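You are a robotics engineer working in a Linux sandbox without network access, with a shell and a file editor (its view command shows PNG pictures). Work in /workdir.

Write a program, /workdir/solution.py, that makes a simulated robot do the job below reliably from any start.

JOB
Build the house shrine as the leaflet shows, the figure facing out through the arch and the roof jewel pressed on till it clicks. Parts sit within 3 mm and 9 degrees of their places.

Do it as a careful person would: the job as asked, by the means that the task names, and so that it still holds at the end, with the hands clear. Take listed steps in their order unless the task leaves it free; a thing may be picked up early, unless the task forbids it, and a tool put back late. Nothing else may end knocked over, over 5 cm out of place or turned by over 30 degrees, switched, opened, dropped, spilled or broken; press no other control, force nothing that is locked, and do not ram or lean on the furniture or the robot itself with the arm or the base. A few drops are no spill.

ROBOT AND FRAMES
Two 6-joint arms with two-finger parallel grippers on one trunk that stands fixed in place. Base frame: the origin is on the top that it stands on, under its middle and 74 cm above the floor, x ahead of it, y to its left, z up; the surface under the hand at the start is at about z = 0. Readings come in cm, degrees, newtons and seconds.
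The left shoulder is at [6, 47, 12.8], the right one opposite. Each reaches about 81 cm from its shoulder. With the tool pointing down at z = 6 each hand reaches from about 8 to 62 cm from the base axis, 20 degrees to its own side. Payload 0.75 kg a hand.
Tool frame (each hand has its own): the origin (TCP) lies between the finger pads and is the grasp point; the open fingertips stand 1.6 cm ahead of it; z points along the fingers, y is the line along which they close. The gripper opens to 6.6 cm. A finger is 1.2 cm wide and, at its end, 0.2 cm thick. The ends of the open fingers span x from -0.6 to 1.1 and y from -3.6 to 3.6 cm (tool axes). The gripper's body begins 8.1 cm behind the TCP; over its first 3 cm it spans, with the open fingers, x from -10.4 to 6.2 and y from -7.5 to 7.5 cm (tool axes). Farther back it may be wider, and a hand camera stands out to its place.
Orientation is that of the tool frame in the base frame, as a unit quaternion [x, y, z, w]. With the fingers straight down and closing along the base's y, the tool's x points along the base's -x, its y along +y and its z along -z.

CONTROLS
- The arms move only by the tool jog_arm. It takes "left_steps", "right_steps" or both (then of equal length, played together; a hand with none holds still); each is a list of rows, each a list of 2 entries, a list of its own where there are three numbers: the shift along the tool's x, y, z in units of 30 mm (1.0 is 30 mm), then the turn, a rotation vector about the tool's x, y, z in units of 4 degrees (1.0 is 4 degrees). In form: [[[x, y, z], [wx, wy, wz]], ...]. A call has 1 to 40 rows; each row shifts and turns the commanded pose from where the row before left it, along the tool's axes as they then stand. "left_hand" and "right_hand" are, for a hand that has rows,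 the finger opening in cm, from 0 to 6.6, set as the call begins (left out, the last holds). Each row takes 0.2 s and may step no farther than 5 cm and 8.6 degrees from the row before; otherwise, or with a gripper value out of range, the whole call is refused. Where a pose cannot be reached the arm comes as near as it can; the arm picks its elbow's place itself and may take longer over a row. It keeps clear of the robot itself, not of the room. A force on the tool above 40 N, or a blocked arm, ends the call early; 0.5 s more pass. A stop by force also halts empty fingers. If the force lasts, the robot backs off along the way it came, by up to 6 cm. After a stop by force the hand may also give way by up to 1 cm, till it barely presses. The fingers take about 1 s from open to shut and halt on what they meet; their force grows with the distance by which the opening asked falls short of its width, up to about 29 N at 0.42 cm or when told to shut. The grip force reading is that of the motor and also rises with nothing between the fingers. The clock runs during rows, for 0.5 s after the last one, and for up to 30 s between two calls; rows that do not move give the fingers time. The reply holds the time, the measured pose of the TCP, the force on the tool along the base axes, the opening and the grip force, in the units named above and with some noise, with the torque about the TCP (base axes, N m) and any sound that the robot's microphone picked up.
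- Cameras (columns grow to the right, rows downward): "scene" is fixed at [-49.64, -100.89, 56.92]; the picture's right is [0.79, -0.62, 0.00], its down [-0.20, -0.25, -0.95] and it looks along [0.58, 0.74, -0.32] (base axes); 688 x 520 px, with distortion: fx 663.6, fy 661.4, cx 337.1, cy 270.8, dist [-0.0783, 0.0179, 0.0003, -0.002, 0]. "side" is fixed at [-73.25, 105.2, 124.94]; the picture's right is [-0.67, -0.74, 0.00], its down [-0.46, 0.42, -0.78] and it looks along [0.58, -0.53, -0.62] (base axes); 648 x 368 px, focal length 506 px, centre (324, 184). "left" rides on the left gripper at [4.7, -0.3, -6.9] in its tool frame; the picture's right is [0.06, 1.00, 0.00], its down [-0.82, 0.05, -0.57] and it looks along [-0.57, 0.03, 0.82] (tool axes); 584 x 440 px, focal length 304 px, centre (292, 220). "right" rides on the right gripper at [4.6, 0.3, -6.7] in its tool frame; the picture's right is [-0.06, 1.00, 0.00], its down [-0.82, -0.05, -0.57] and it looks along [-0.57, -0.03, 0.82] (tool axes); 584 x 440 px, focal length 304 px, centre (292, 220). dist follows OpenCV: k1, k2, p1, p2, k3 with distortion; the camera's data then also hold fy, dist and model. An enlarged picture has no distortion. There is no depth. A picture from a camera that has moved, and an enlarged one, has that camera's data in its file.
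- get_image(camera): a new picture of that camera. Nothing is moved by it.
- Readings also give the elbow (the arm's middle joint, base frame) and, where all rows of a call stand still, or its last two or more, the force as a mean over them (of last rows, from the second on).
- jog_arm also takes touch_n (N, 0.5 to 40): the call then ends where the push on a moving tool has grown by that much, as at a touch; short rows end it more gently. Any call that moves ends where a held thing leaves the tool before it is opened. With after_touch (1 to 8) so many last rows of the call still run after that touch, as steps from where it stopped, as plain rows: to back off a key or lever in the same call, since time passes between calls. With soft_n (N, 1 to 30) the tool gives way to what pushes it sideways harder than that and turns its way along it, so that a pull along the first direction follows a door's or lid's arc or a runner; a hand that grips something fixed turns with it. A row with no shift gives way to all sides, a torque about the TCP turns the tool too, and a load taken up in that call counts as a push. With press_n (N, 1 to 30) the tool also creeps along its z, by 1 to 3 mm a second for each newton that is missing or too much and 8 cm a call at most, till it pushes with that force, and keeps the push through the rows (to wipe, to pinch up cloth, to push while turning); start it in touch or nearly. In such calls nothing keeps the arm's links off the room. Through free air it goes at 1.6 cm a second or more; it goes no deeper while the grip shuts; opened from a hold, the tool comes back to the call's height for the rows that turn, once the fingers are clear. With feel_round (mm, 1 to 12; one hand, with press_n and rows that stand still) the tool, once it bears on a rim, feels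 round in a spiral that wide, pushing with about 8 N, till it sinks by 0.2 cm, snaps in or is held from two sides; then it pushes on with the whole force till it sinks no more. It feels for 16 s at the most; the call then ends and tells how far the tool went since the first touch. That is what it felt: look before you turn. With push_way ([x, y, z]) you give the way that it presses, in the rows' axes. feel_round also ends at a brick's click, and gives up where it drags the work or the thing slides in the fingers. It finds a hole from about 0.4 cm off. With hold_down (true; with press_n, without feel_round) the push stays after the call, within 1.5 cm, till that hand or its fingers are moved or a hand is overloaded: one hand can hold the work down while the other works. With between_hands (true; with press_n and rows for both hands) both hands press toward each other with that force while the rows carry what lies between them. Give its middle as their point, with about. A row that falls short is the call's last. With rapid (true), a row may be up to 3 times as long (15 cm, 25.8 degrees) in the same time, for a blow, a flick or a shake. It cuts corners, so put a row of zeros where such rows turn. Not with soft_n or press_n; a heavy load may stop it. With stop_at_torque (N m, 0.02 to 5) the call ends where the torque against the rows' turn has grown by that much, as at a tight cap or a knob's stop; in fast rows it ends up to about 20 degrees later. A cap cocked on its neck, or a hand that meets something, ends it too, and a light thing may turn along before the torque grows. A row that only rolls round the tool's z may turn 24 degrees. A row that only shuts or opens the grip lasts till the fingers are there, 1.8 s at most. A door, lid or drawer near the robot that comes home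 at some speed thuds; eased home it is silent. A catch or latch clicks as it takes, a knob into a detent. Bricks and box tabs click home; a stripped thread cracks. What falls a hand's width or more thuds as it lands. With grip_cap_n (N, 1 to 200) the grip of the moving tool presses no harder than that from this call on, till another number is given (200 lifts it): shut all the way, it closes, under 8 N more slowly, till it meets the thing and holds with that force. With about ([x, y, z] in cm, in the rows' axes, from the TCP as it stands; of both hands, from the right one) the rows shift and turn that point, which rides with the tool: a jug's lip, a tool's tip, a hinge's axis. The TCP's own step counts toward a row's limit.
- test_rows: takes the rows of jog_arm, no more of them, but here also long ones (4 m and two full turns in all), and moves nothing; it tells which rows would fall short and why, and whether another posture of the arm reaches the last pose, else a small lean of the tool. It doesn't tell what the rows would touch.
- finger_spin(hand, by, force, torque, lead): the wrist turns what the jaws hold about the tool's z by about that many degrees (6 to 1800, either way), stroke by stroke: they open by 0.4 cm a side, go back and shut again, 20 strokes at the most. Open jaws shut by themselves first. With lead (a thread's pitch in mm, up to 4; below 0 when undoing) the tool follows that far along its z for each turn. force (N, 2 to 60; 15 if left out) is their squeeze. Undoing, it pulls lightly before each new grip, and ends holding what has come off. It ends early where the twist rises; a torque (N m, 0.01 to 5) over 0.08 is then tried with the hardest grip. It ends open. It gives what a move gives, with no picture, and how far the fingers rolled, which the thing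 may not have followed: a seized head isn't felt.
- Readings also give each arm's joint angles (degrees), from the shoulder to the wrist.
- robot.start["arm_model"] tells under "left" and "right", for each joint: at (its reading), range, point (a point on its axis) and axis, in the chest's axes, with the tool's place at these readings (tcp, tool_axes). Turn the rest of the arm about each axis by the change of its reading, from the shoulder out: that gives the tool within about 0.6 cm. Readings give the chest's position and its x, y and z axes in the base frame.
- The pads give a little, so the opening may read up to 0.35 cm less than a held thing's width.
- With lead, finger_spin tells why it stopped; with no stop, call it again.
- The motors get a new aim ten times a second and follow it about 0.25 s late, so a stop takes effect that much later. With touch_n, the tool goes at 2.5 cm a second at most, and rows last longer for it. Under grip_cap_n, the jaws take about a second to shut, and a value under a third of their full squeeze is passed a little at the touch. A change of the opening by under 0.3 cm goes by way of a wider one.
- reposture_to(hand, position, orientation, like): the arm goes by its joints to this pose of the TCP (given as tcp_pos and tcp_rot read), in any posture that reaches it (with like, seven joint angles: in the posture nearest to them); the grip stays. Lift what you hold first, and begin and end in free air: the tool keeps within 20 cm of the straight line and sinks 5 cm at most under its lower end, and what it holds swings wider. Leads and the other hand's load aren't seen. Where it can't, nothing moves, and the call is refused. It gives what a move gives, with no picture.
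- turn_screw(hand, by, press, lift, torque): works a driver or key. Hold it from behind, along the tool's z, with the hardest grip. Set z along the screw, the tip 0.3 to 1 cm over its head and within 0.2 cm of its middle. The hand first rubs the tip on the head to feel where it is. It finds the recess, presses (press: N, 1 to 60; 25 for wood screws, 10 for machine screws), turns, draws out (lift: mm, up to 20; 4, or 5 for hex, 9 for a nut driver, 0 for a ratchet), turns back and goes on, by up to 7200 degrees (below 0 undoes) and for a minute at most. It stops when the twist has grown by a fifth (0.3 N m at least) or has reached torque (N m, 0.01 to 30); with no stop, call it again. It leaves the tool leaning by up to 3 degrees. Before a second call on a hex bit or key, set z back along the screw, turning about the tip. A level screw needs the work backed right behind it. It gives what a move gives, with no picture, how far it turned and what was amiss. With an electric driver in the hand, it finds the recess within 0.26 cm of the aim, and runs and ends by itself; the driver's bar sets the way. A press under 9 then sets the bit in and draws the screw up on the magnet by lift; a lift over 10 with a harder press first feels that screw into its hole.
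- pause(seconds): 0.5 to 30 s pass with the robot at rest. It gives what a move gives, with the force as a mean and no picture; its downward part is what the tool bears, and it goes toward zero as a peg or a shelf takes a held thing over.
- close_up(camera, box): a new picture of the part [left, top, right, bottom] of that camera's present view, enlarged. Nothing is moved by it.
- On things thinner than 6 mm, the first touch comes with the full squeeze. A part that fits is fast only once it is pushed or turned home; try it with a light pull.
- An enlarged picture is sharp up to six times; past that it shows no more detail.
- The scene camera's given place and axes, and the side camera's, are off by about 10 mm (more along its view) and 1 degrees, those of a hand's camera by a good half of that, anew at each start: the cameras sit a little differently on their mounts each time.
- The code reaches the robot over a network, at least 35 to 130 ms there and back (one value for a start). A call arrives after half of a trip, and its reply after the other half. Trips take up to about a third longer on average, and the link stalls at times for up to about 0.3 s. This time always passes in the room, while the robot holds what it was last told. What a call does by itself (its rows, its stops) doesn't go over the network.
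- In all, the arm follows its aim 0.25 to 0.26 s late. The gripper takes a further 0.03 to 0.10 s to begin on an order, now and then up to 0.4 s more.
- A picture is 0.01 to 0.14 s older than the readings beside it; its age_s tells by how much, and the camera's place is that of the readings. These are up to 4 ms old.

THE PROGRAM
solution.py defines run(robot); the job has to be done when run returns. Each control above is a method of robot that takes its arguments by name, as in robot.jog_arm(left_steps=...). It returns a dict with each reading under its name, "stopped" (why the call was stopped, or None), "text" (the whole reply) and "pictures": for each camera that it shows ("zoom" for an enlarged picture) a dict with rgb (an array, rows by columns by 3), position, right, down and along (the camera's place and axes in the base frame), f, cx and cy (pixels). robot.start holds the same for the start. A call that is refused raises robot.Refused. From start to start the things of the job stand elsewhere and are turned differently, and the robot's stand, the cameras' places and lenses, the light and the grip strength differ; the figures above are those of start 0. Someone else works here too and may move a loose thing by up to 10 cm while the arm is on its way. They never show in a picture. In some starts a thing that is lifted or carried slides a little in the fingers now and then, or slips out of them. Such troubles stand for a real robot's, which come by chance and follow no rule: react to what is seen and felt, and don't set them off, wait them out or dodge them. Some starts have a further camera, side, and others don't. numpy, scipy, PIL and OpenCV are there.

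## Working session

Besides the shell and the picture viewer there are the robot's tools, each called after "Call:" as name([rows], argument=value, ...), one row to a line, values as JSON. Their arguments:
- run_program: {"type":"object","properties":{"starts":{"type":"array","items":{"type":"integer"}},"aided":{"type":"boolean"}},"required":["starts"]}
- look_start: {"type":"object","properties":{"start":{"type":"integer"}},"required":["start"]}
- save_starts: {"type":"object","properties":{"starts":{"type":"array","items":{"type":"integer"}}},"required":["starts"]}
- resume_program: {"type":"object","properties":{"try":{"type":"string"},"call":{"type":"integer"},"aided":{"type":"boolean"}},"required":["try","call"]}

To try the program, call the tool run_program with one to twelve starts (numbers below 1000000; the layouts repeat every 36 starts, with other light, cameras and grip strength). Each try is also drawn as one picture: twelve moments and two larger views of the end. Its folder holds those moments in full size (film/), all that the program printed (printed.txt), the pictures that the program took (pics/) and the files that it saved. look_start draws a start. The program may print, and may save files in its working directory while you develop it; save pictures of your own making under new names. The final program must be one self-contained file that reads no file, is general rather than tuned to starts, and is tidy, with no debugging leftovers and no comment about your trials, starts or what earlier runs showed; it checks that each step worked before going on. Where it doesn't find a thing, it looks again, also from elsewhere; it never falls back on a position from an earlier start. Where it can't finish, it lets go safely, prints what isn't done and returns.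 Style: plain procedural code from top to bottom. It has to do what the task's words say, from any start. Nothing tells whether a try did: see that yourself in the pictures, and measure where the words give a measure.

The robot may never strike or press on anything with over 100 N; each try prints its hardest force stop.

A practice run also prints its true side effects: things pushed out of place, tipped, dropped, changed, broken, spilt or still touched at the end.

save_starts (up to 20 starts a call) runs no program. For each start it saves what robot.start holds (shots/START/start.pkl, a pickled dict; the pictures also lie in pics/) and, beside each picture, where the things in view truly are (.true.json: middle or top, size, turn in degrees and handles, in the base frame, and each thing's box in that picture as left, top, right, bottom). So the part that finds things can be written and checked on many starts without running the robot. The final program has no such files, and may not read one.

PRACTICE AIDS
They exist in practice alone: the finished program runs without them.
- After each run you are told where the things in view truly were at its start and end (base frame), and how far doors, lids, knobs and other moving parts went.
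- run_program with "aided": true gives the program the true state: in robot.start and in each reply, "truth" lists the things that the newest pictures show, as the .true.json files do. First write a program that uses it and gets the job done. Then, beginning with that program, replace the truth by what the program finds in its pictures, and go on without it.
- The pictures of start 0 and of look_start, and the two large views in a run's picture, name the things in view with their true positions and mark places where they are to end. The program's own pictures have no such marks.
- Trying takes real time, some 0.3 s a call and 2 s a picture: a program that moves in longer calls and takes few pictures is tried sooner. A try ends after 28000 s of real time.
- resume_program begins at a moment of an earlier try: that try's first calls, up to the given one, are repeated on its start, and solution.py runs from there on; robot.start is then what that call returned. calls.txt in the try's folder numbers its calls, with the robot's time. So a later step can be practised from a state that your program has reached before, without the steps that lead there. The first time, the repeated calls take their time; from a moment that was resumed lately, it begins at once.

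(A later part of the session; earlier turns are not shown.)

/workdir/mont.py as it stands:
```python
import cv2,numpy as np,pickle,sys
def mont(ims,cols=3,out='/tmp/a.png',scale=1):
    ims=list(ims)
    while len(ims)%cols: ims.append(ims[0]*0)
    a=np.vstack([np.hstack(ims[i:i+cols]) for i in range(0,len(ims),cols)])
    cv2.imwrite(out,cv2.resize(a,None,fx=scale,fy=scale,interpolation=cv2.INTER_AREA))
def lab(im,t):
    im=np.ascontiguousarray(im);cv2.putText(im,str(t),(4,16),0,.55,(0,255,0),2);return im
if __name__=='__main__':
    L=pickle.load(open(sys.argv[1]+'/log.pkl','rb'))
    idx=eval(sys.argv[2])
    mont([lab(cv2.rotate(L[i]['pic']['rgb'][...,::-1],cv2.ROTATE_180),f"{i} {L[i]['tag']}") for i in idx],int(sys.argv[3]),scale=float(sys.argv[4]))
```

```bash
cd /workdir && wc -l src/*.py exp/log.py mock.py dev.py && cat build.sh
```

```text
   131 src/a_geom.py
    68 src/b_kin.py
   304 src/c_vision.py
    89 src/d_models.py
   134 src/e_arm.py
   203 src/f_plan.py
   215 src/g_find.py
   102 src/h_learn.py
   195 src/i_grip.py
   238 src/j_handle.py
   274 src/k_build.py
    12 src/l_main.py
   221 exp/log.py
   113 mock.py
   155 dev.py
  2454 total
#!/bin/bash
cd /workdir; cat src/*.py $@ > solution.py; python -m py_compile solution.py && wc -l solution.py
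```

```bash
cd /workdir && cat src/a_geom.py src/b_kin.py src/c_vision.py
```

```text
from collections import namedtuple
from itertools import product

import cv2
import numpy as np
from scipy.linalg import block_diag
from scipy.sparse.csgraph import dijkstra
from scipy.spatial import ConvexHull
from scipy.spatial.distance import cdist
from scipy.spatial.transform import Rotation


# ---------------------------------------------------------------- poses (4x4, cm)

def pose(p=(0, 0, 0), R=None):
    T = np.eye(4)
    T[:3, 3] = p
    if R is not None:
        T[:3, :3] = R
    return T


def rot(axis, degrees):
    return Rotation.from_euler(axis, degrees, degrees=True).as_matrix()


def from_vec(v):
    return cv2.Rodrigues(np.asarray(v, float))[0]


def to_vec(R):
    return Rotation.from_matrix(R).as_rotvec()


def flat(x, y, z=0.0, yaw=0.0):
    return pose((x, y, z), rot('z', yaw))


def inv(T):
    return pose(-T[:3, :3].T @ T[:3, 3], T[:3, :3].T)


def apply(T, points):
    return np.asarray(points, float) @ T[:3, :3].T + T[:3, 3]


def nudge(T, step):
    """The pose shifted by step[:3] and turned about its origin by step[3:] (outer axes)."""
    return pose(T[:3, 3] + step[:3], from_vec(step[3:]) @ T[:3, :3])


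def moved(T, shift):
    return pose(shift) @ T


def raised(T, height):
    return moved(T, (0, 0, height))


def between(A, B):
    """The step that nudges A onto B."""
    return np.r_[B[:3, 3] - A[:3, 3], to_vec(B[:3, :3] @ A[:3, :3].T)]


def yaw_of(T):
    return np.degrees(np.arctan2(T[1, 0] - T[0, 1], T[0, 0] + T[1, 1]))


def level(T):
    return flat(T[0, 3], T[1, 3], 0, yaw_of(T))


def lean_of(T):
    return np.degrees(np.arccos(np.clip(T[2, 2], -1, 1)))


def wrap(degrees, period=360.0):
    return (degrees + period / 2) % period - period / 2


def unit(v):
    v = np.asarray(v, float)
    return v / (np.linalg.norm(v, axis=-1, keepdims=True) + 1e-12)


def norm(v):
    return float(np.linalg.norm(v))


# ---------------------------------------------------------------- convex solids

def solid(points, stuff, creases=True):
    """A convex piece of one material: its planes, and its edges with the faces beside them."""
    points = np.asarray(points, float)
    hull = ConvexHull(points)
    planes, face = np.unique(np.round(hull.equations, 5) + 0.0, axis=0, return_inverse=True)
    face = face.ravel()
    edges = []
    for i, triangle in enumerate(hull.simplices):
        for k, j in enumerate(hull.neighbors[i]):
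            if i < j and planes[face[i], :3] @ planes[face[j], :3] < 0.9999:
                edges.append((triangle[(k + 1) % 3], triangle[(k + 2) % 3], face[i], face[j]))
    edges = np.array(edges)
    bend = np.sum(planes[edges[:, 2], :3] * planes[edges[:, 3], :3], axis=1)
    return dict(points=points, planes=planes, edges=edges, stuff=stuff, sharp=(bend < 0.6) & creases, round=False)


def stack(levels, stuff, x=0.0, y=0.0, creases=True):
    """A rectangular piece from its (half width, half depth, height) levels."""
    return solid([(x + i * a, y + j * b, z) for a, b, z in levels for i in (-1, 1) for j in (-1, 1)], stuff, creases)


def box(a, b, z0, z1, stuff, x=0.0, y=0.0, creases=True):
    return stack([(a, b, z0), (a, b, z1)], stuff, x, y, creases)


def turned(profile, stuff, x=0.0, y=0.0, squash=1.0, creases=False):
    """A round piece from its (radius, height) profile."""
    angles = np.arange(24) * np.pi / 12
    points = [(x + r * np.cos(a), y + squash * r * np.sin(a), z) for r, z in profile for a in angles]
    return dict(solid(points, stuff, creases), round=(x, y, squash) == (0, 0, 1))


def sheet(outline, half, stuff, creases=True):
    """A plate in the x-z plane from the right half of its outline."""
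    return solid([(i * x, j * half, z) for x, z in outline for i in (-1, 1) for j in (-1, 1)], stuff, creases)


def joined(parts):
    """One model from several, each with its pose."""
    return [dict(piece, points=apply(T, piece['points']), planes=piece['planes'] @ inv(T), round=False) for model, T in parts for piece in model]


# ---------------------------------------------------------------- arm kinematics (degrees)

SIDE = dict(left=1.0, right=-1.0)
SHOULDER = {h: np.array([6.0, 47.0 * s, 12.8]) for h, s in SIDE.items()}
UPPER, CRANK, FORE, HAND = 30.0, 5.955, 30.0, 19.98
JOINTS = [0, 1, 3, 4, 5, 6]
LOWEST = np.array([-170, -95, 26, -170, 12, -171.0])
HIGHEST = np.array([170, 66, 165, 170, 122, 171.0])


def turn_y(a):
    c, s = np.cos(a), np.sin(a)
    return np.array([[c, 0, s], [0, 1, 0], [-s, 0, c]])


def turn_z(a):
    c, s = np.cos(a), np.sin(a)
    return np.array([[c, -s, 0], [s, c, 0], [0, 0, 1]])


def chain(h, q):
    """The tool's pose, and each joint's axis and a point on it."""
    a, sign = np.radians(q), -SIDE[h]
    R0 = turn_z(sign * a[0])
    R1 = R0 @ turn_y(a[1])
    R2 = R1 @ turn_y(a[2])
    R3 = R2 @ turn_z(sign * a[3])
    R4 = R3 @ turn_y(a[4])
    elbow = SHOULDER[h] + R1 @ (CRANK, 0, UPPER)
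    wrist = elbow + R2[:, 2] * FORE
    axes = np.array([sign * R0[:, 2], R0[:, 1], R0[:, 1], sign * R2[:, 2], R3[:, 1], sign * R4[:, 2]])
    points = np.array([SHOULDER[h], SHOULDER[h], elbow, wrist, wrist, wrist])
    return pose(wrist + R4[:, 2] * HAND, R4 @ turn_z(sign * a[5])), axes, points


def forward(h, q):
    return chain(h, q)[0]


def jacobian(h, q):
    """The tool's shift (cm) and turn (radians) for one degree of each joint."""
    T, axes, points = chain(h, q)
    return np.radians(np.vstack([np.cross(axes, T[:3, 3] - points).T, axes.T]))


def inverse(h, T):
    """Joint angles for a tool pose, or for an array of them; the elbow comes out straight where a pose is too far."""
    x, y, z = np.moveaxis(T[..., :3, 3] - HAND * T[..., :3, 2] - SHOULDER[h], -1, 0)
    upper, crank, sign = np.hypot(UPPER, CRANK), np.arctan2(CRANK, UPPER), -SIDE[h]
    bend = np.arccos(np.clip((x * x + y * y + z * z - upper ** 2 - FORE ** 2) / (2 * upper * FORE), -1, 1))
    lift = np.arctan2(np.hypot(x, y), z) - np.arctan2(FORE * np.sin(bend), upper + FORE * np.cos(bend))
    waist, (a, b, c) = np.arctan2(y, x), np.moveaxis(T[..., :3, :3], (-2, -1), (0, 1))
    a, b = np.cos(waist) * a + np.sin(waist) * b, np.cos(waist) * b - np.sin(waist) * a
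    a, c = np.cos(lift + bend) * a - np.sin(lift + bend) * c, np.sin(lift + bend) * a + np.cos(lift + bend) * c
    return np.degrees(np.stack([sign * waist, lift - crank, bend + crank, sign * np.arctan2(b[2], a[2]),
                                np.arccos(np.clip(c[2], -1, 1)), sign * np.arctan2(c[1], -c[0])], -1))


def slack(q):
    """Degrees to the nearest end of the joint ranges that the program uses."""
    return np.minimum(q - LOWEST, HIGHEST - q).min(-1)


def aim(yaw, tilt=0.0):
    """Fingers down, the camera facing yaw; tilt swings the fingertips that way."""
    return turn_z(np.radians(yaw)) @ turn_y(np.radians(180.0 - tilt))


# ---------------------------------------------------------------- fitting models to pictures

COLOURS = dict(table=(125, 122, 116), red=(175, 55, 45), pit=(95, 25, 22), gold=(200, 150, 45), tan=(175, 145, 95),
               brown=(52, 40, 38), robe=(120, 52, 32), slate=(58, 58, 62), black=(32, 30, 30), paper=(200, 196, 190))
STUFFS = list(COLOURS)
KINDS = np.array([3, 0, 0, 1, 1, 2, 0, 2, 2, 3])
OPPONENT = np.array([[0.25, 0.25, 0.25], [1.0, -1.0, 0.0], [0.4, 0.4, -0.8]], np.float32)
SHADES = np.array([COLOURS[s] for s in STUFFS]) @ OPPONENT.T
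RECENT = []


def project(view, points):
    c = (np.asarray(points, float) - view['T'][:3, 3]) @ view['T'][:3, :3]
    return c[..., :2] / np.maximum(c[..., 2:], 0.3) * view['f'] + view['c']


def rays(view, pixels):
    d = (np.asarray(pixels, float) - view['c']) / view['f']
    return np.concatenate([d, np.ones(d.shape[:-1] + (1,))], -1) @ view['T'][:3, :3].T


def on_level(view, pixels, z):
    d = rays(view, pixels)
    return view['T'][:3, 3] + d * (z - view['T'][2, 3]) / np.minimum(d[..., 2:], -1e-3)


def cast(view, pixels, scene):
    """What each pixel shows of the scene, a list of (model, pose): depth, entry, material, normal."""
    (u, v), count = np.float32(pixels).T.copy(), len(pixels)
    depth, owner, stuff, normal = np.full(count, 1e3), np.full(count, -1), np.zeros(count, int), np.zeros((count, 3))
    for n, (model, T) in enumerate(scene):
        local = dict(view, T=inv(T) @ view['T'])
        d, uv = rays(local, pixels).T.copy(), project(local, np.concatenate([piece['points'] for piece in model]))
        starts = np.cumsum([0] + [len(piece['points']) for piece in model[:-1]])
        for piece, (u0, v0), (u1, v1) in zip(model, np.minimum.reduceat(uv, starts).tolist(), np.maximum.reduceat(uv, starts).tolist()):
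            near = np.flatnonzero((u >= u0) & (u <= u1) & (v >= v0) & (v <= v1))
            if not len(near):
                continue
            N = piece['planes'][:, :3]
            outside = N @ local['T'][:3, 3] + piece['planes'][:, 3]
            front, closing = outside > 0, (N / -(outside[:, None] + 1e-12)) @ d[:, near]
            if front.any():
                entry = closing[front].min(0)
                hit = (entry > closing[~front].max(0)) & (entry * depth[near] > 1)
                i = near[hit]
                depth[i], owner[i], stuff[i] = 1 / entry[hit], n, STUFFS.index(piece['stuff'])
                normal[i] = (N[front] @ T[:3, :3].T)[closing[front][:, hit].argmin(0)]
    return depth, owner, stuff, normal


def outline(view, model, T, others=(), spacing=5.0):
    """Points along the model's visible edges, with their picture normals and the colour step expected there."""
    eye = apply(inv(T), view['T'][:3, 3])
    ends, source = [], []
    for n, piece in enumerate(model):
        front = piece['planes'][:, :3] @ eye + piece['planes'][:, 3] > 0
        e = piece['edges']
        e = e[(front[e[:, 2]] != front[e[:, 3]]) | (front[e[:, 2]] & piece['sharp'])]
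        ends.append(piece['points'][e[:, :2]])
        source.append(np.c_[np.full(len(e), n), e[:, :2]])
    ends, source = np.concatenate(ends), np.concatenate(source)
    uv = project(view, apply(T, ends))
    length = np.linalg.norm(uv[:, 1] - uv[:, 0], axis=1)
    count = np.diff(np.r_[0, np.round(np.cumsum(np.minimum(length, 1500) / spacing))]).astype(int)
    edge = np.repeat(np.arange(len(ends)), count)
    t = (np.arange(len(edge)) - np.repeat(np.cumsum(count) - count, count) + 0.5) / count[edge]
    points = ends[edge, 0] + t[:, None] * (ends[edge, 1] - ends[edge, 0])
    across = unit(uv[edge, 1] - uv[edge, 0])[:, ::-1] * (1, -1)
    world = apply(T, points)
    at = project(view, world)
    far = (world - view['T'][:3, 3]) @ view['T'][:3, 2]
    keep = np.flatnonzero(np.all((at > 4) & (at < np.array(view['img'].shape[1::-1]) - 5), axis=1) & (far > 1))
    points, across, at, far, edge, t = (a[keep] for a in (points, across, at, far, edge, t))
    scene = [(model, T)] + list(others)
    depth, owner, stuff, normal = (a.reshape((4, len(at)) + a.shape[1:]) for a in cast(
        view, np.concatenate([at + k * across for k in (-0.4, 0.4, -3, 3)]), scene))
    hidden = (depth[:2] < far - 0.25).any(0) | ((owner > 0) & (depth < far - 0.25)).any(0)
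    own = ((owner[:2] == 0) & (np.abs(depth[:2] - far) < 0.6)).any(0)
    differs = (stuff[0] != stuff[1]) | (np.sum(normal[0] * normal[1], axis=1) < 0.7)
    keep = ~hidden & own & differs
    step, kinds = SHADES[stuff[1]] - SHADES[stuff[0]], KINDS[stuff[:2].T]
    round_ = np.array([piece['round'] for piece in model])[source[edge, 0]]
    return dict(points=points[keep], across=across[keep], step=step[keep], kinds=kinds[keep], round=round_[keep], source=source[edge][keep], t=t[keep])


def cached(view, key, make):
    """A picture derived from the view; the latest few are kept."""
    if key not in view['layers']:
        view['layers'][key] = make()
        RECENT.append((view['layers'], key))
        if len(RECENT) > 30:
            layers, old = RECENT.pop(0)
            layers.pop(old, None)
    return view['layers'][key]


def layer(view, blur):
    """The picture in opponent colours, smoothed."""
    return cached(view, blur, lambda: cv2.GaussianBlur(view['img'].astype(np.float32) @ OPPONENT.T, (0, 0), blur))


def sample(image, pixels):
    pixels = (pixels - 0.5).astype(np.float32)
    return cv2.remap(image, pixels[..., 0], pixels[..., 1], cv2.INTER_LINEAR, borderMode=cv2.BORDER_REPLICATE)


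def edge_likeness(change, step):
    """The size of changes of colour, counted less where they go against each mark's expected step."""
    size = np.sqrt(np.einsum('...k,...k', change, change))
    agree = np.einsum('...k,...k', change, np.float32(unit(step))) / (size + 1e-6)
    return size * np.where(np.any(step, axis=-1), np.clip(0.25 + 1.25 * agree, 0.1, 1), np.float32(0.7))


def edge_strength(view, marks, at, reach):
    """How much each place along each normal looks like the expected edge."""
    stride = max(0.5, reach / 16)
    offsets = np.arange(-reach - stride, reach + 1.5 * stride, stride)
    line = at[:, None] + offsets[None, :, None] * marks['across'][:, None]
    image = layer(view, 0.8 if stride < 1 else 1.5)
    side = marks['across'][:, None, ::-1] * (1.5, -1.5)
    profile = (sample(image, line) + sample(image, line + side) + sample(image, line - side)) / 3
    slope = (profile[:, 2:] - profile[:, :-2]) / np.float32(2 * stride) / (profile[:, :, 0].mean(1) + 25)[:, None, None]
    return offsets[1:-1], edge_likeness(slope, marks['step'][:, None])


def match(view, marks, T, reach):
    """For each mark, the offset of the likeliest edge within reach, and a weight."""
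    at = project(view, apply(T, marks['points']))
    offsets, raw = edge_strength(view, marks, at, reach)
    peak = np.zeros(raw.shape, bool)
    peak[:, 1:-1] = (raw[:, 1:-1] >= raw[:, :-2]) & (raw[:, 1:-1] > raw[:, 2:])
    score = peak * raw / (raw + 0.05) * np.exp(-0.5 * (offsets / (0.8 * reach)) ** 2)
    i, k = np.arange(len(at)), np.clip(score.argmax(1), 1, len(offsets) - 2)
    a, b, c = raw[i, k - 1], raw[i, k], raw[i, k + 1]
    offset = offsets[k] + np.clip(0.5 * (a - c) / np.minimum(a - 2 * b + c, -1e-9), -1, 1) * (offsets[1] - offsets[0])
    weight = peak[i, k] * np.clip((b - 0.008) / 0.03, 0, 1)
    return at + offset[:, None] * marks['across'], weight


def pixel_rates(view, points, across, centre):
    """How far points move along their picture normals for a shift of their body and a turn about centre."""
    R = view['T'][:3, :3]
    c = (points - view['T'][:3, 3]) @ R
    g = np.c_[across, -np.sum(across * c[:, :2], axis=1) / c[:, 2]] * (view['f'] / c[:, 2:]) @ R.T
    return np.c_[g, np.cross(points - centre, g)]


def levered(lever, axes=np.eye(3)):
    """The step of a pose for a shift along and a turn about axes that lie at lever from its origin."""
    A = np.kron(np.eye(2), axes)
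    A[:3, 3:] = np.cross(lever, axes.T).T
    return A


def spread(shift, turn, axes=np.eye(3), lever=(0, 0, 0)):
    """The covariance of a pose known to so many cm and degrees."""
    A = levered(lever, axes)
    return A @ np.diag(np.r_[np.broadcast_to(shift, 3), np.radians(np.broadcast_to(turn, 3))] ** 2) @ A.T


def body(model, T, doubt):
    """A model to be fitted, with the guess at its pose and that guess's covariance."""
    return dict(model=model, T=T, guess=T, doubt=doubt, held=False, share=0.0)


def placed(b, view):
    """A body's pose when the picture was taken: a held one has drifted with its hand since."""
    return view['drift'] @ b['T'] if b['held'] else b['T']


def move_view(view, M):
    view['T'], view['hand'] = M @ view['T'], [(model, M @ T) for model, T in view['hand']]


def loose_cameras(views, point):
    """Bodies by which several views may give a little about a point."""
    return [body(None, pose(point), spread(0.15, 0.35)) for _ in views if len(views) > 1]


def fit(views, bodies, others=(), cameras=(), reaches=(6, 4, 3, 2.5)):
    """Refine the bodies' poses, and those of the cameras if given, on the edges of the views. A held body comes first, and
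    rides with the last camera. Each body is told the share of its edges that was found. Gives the covariance of all poses."""
    everything = bodies + list(cameras)
    links = np.eye(6 * len(everything))
    if bodies[0]['held']:
        links[:6, -6:] = -levered((cameras[-1]['T'] - bodies[0]['T'])[:3, 3])
    prior = links.T @ block_diag(*[np.linalg.inv(b['doubt']) for b in everything]) @ links
    for reach in reaches:
        found = []
        for (i, b), (j, view) in product(enumerate(bodies), enumerate(views)):
            rest = [(c['model'], c['T']) for c in bodies if c is not b]
            marks = outline(view, b['model'], placed(b, view), rest + list(others) + view['hand'])
            if len(marks['t']) > 5 and (i == 0 or view['anchored']):
                found.append((i, j, marks) + match(view, marks, placed(b, view), reach))
        for _ in range(4):
            H, g = prior.copy(), prior @ np.concatenate([between(b['T'], b['guess']) for b in everything])
            tally = np.zeros((len(bodies), len(views), 2))
            for i, j, marks, target, weight in found:
                T = placed(bodies[i], views[j])
                points = apply(T, marks['points'])
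                miss = np.sum((target - project(views[j], points)) * marks['across'], axis=1)
                J = np.zeros((len(miss), len(everything), 6))
                J[:, i] = pixel_rates(views[j], points, marks['across'], T[:3, 3])
                J[:, i, 3:] -= np.outer(marks['round'] * (J[:, i, 3:] @ T[:3, 2]), T[:3, 2])
                if cameras:
                    J[:, len(bodies) + j] = -pixel_rates(views[j], points, marks['across'], cameras[j]['T'][:3, 3])
                J, w = J.reshape(len(miss), -1), weight / (1 + (miss / (0.3 * reach)) ** 2) ** 2 / (1.0 + 0.02 * len(miss))
                H, g = H + J.T @ (J * w[:, None]), g + J.T @ (w * miss)
                tally[i, j] = np.sum(weight * (np.abs(miss) < 1.5)), len(miss)
            for n, (b, step) in enumerate(zip(everything, np.linalg.solve(H, g).reshape(-1, 6))):
                b['T'], before = nudge(b['T'], step), b['T']
                if n >= len(bodies):
                    move_view(views[n - len(bodies)], b['T'] @ inv(before))
    for b, counts in zip(bodies, tally):
        b['share'], b['counts'] = counts[:, 0].sum() / max(counts[:, 1].sum(), 10), counts
    return np.linalg.inv(H)


def ramp(x, low, high):
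    return np.clip((x - low) / (high - low), 0, 1)


def sharp_tints(view):
    r, g, b = cv2.split(cv2.GaussianBlur(view['img'].astype(np.float32), (0, 0), 0.7) / view['white'])
    warm, sunny = (r - g) / (r + g + 0.25), (g - b) / (g + b + 0.25)
    lit = ramp(r, 0.36, 0.5)
    red = ramp(warm, 0.08, 0.16) * ramp(warm - 0.8 * sunny, -0.02, 0.04) * lit
    yellow = ramp(sunny, 0.05, 0.11) * (lit - red)
    dark = ramp(-(r + g + b) / 3, -0.66, -0.46) * (1 - red - yellow)
    return cv2.merge([red, yellow, dark, ramp(b, 0.9, 1.6)])


def tints(view, blur):
    """How reddish, yellowish, dark and bright each pixel is."""
    return cached(view, ('tints', blur), lambda: cv2.GaussianBlur(cached(view, 'tints', lambda: sharp_tints(view)), (0, 0), blur))


def agreement(view, marks, T, steps, width):
    """For each step of the pose, how well the tints on both sides of the outline suit the model, and how marked an edge lies between them."""
    use = slice(None, None, 1 + len(marks['t']) // 160)
    arms, kinds, step = marks['points'][use] @ T[:3, :3].T, marks['kinds'][use], marks['step'][use]
    if len(arms) < 4:
        return np.zeros((2, len(steps)))
    turns = Rotation.from_rotvec(steps[:, 3:]).as_matrix()
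    at = np.float32(project(view, arms @ turns.transpose(0, 2, 1) + (T[:3, 3] + steps[:, :3])[:, None]))
    across, blur = np.float32(marks['across'][use] * width), round(width * 0.5, 1)
    inside = np.all((at > 0) & (at < view['img'].shape[1::-1]), axis=2)
    wanted = np.diff(np.eye(4)[kinds] * (1, 1, 1, 0), axis=1)[:, 0]
    size = np.abs(wanted).sum(1, keepdims=True)
    change = sample(tints(view, blur), at + across) - sample(tints(view, blur), at - across)
    suits = np.sum(inside * np.einsum('hnk,nk->hn', change, np.float32(wanted / np.maximum(size, 1))), axis=1) / max(np.sum(size > 0), 1)
    ahead, behind = (sample(layer(view, blur), at + across * side) for side in (0.7, -0.7))
    raw = edge_likeness((ahead - behind) / ((ahead + behind)[..., :1] / 2 + 25), step)
    return np.array([suits, np.mean(inside * raw / (raw + 0.2), axis=1)])


def search(views, b, others=(), widths=(6, 4, 2.5, 1.6)):
    """Move a body to the pose near its guess whose outline best suits the pictures."""
    dice = np.random.default_rng(0)
    root, prior = np.linalg.cholesky(b['doubt']).T, np.linalg.inv(b['doubt'])
    steps = np.r_[np.zeros((1, 6)), dice.normal(size=(1500, 6)) @ root * dice.uniform(0.5, 1.4, (1500, 1))]
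    for n, width in enumerate(widths):
        T, here = b['T'], between(b['guess'], b['T'])
        suits, edges = np.mean([agreement(v, outline(v, b['model'], T, list(others) + v['hand']), T, steps - here, width) for v in views], axis=0)
        order = np.argsort(0.004 * np.sum(steps @ prior * steps, axis=1) - 0.6 * suits - edges)[:20]
        b['T'], b['suits'], elite = nudge(b['guess'], steps[order[0]]), suits[order[0]], steps[order]
        steps = np.r_[elite, np.repeat(elite, 30, axis=0) + dice.normal(size=(600, 6)) @ root * 0.35 * 0.55 ** n]


def locate(views, model, guess, doubt, others=()):
    """Search for a model near a guess, then fit it. Gives the body."""
    b = dict(body(model, guess, doubt), views=[dict(view) for view in views])
    search(views, b, others)
    fit(b['views'], [b], others, loose_cameras(views, b['T'][:3, 3]))
    return b


def likeness(view, model, T, others):
    """How well a posed model explains the edges and the tints of a picture."""
    scene, size = list(others) + view['hand'], np.array(view['img'].shape[1::-1])
    marks = outline(view, model, T, scene, 3)
    if len(marks['t']) < 6:
        return 0.0
    at = project(view, apply(T, marks['points']))
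    edges = edge_strength(view, marks, at, 1.5)[1].max(1)
    pixels = np.stack(np.meshgrid(*np.linspace(*np.clip([at.min(0) - 6, at.max(0) + 6], 1, size - 1), 32).T), -1)
    _, owner, stuff, _ = cast(view, pixels.reshape(-1, 2), [(model, T)] + scene)
    wrong = np.abs(sample(tints(view, 1.0), pixels).reshape(-1, 4) - np.eye(4)[KINDS[stuff]]) @ (2, 4, 0, 0)
    return np.mean(edges / (edges + 0.03)) - np.mean(wrong * (owner == 0))


def recognise(views, model, guess, doubt, yaws, others=()):
    """Locate a model at each of several turns about its own axis; gives the likeliest body."""
    first = locate(views, model, guess, doubt, others)
    if len(yaws) == 1:
        return first
    doubt = spread(np.minimum(np.sqrt(np.diag(doubt)[:3]), 0.25), (0.3, 0.3, 5))
    found = [locate(views, model, first['T'] @ flat(0, 0, 0, yaw), doubt, others) for yaw in yaws]
    best = max(found, key=lambda b: sum(likeness(view, model, b['T'], others) for view in b['views']))
    best['guess'] = best['T']
    fit(best['views'], [best], others, loose_cameras(views, best['T'][:3, 3]), (4, 4, 3, 2.5))
    return best
```

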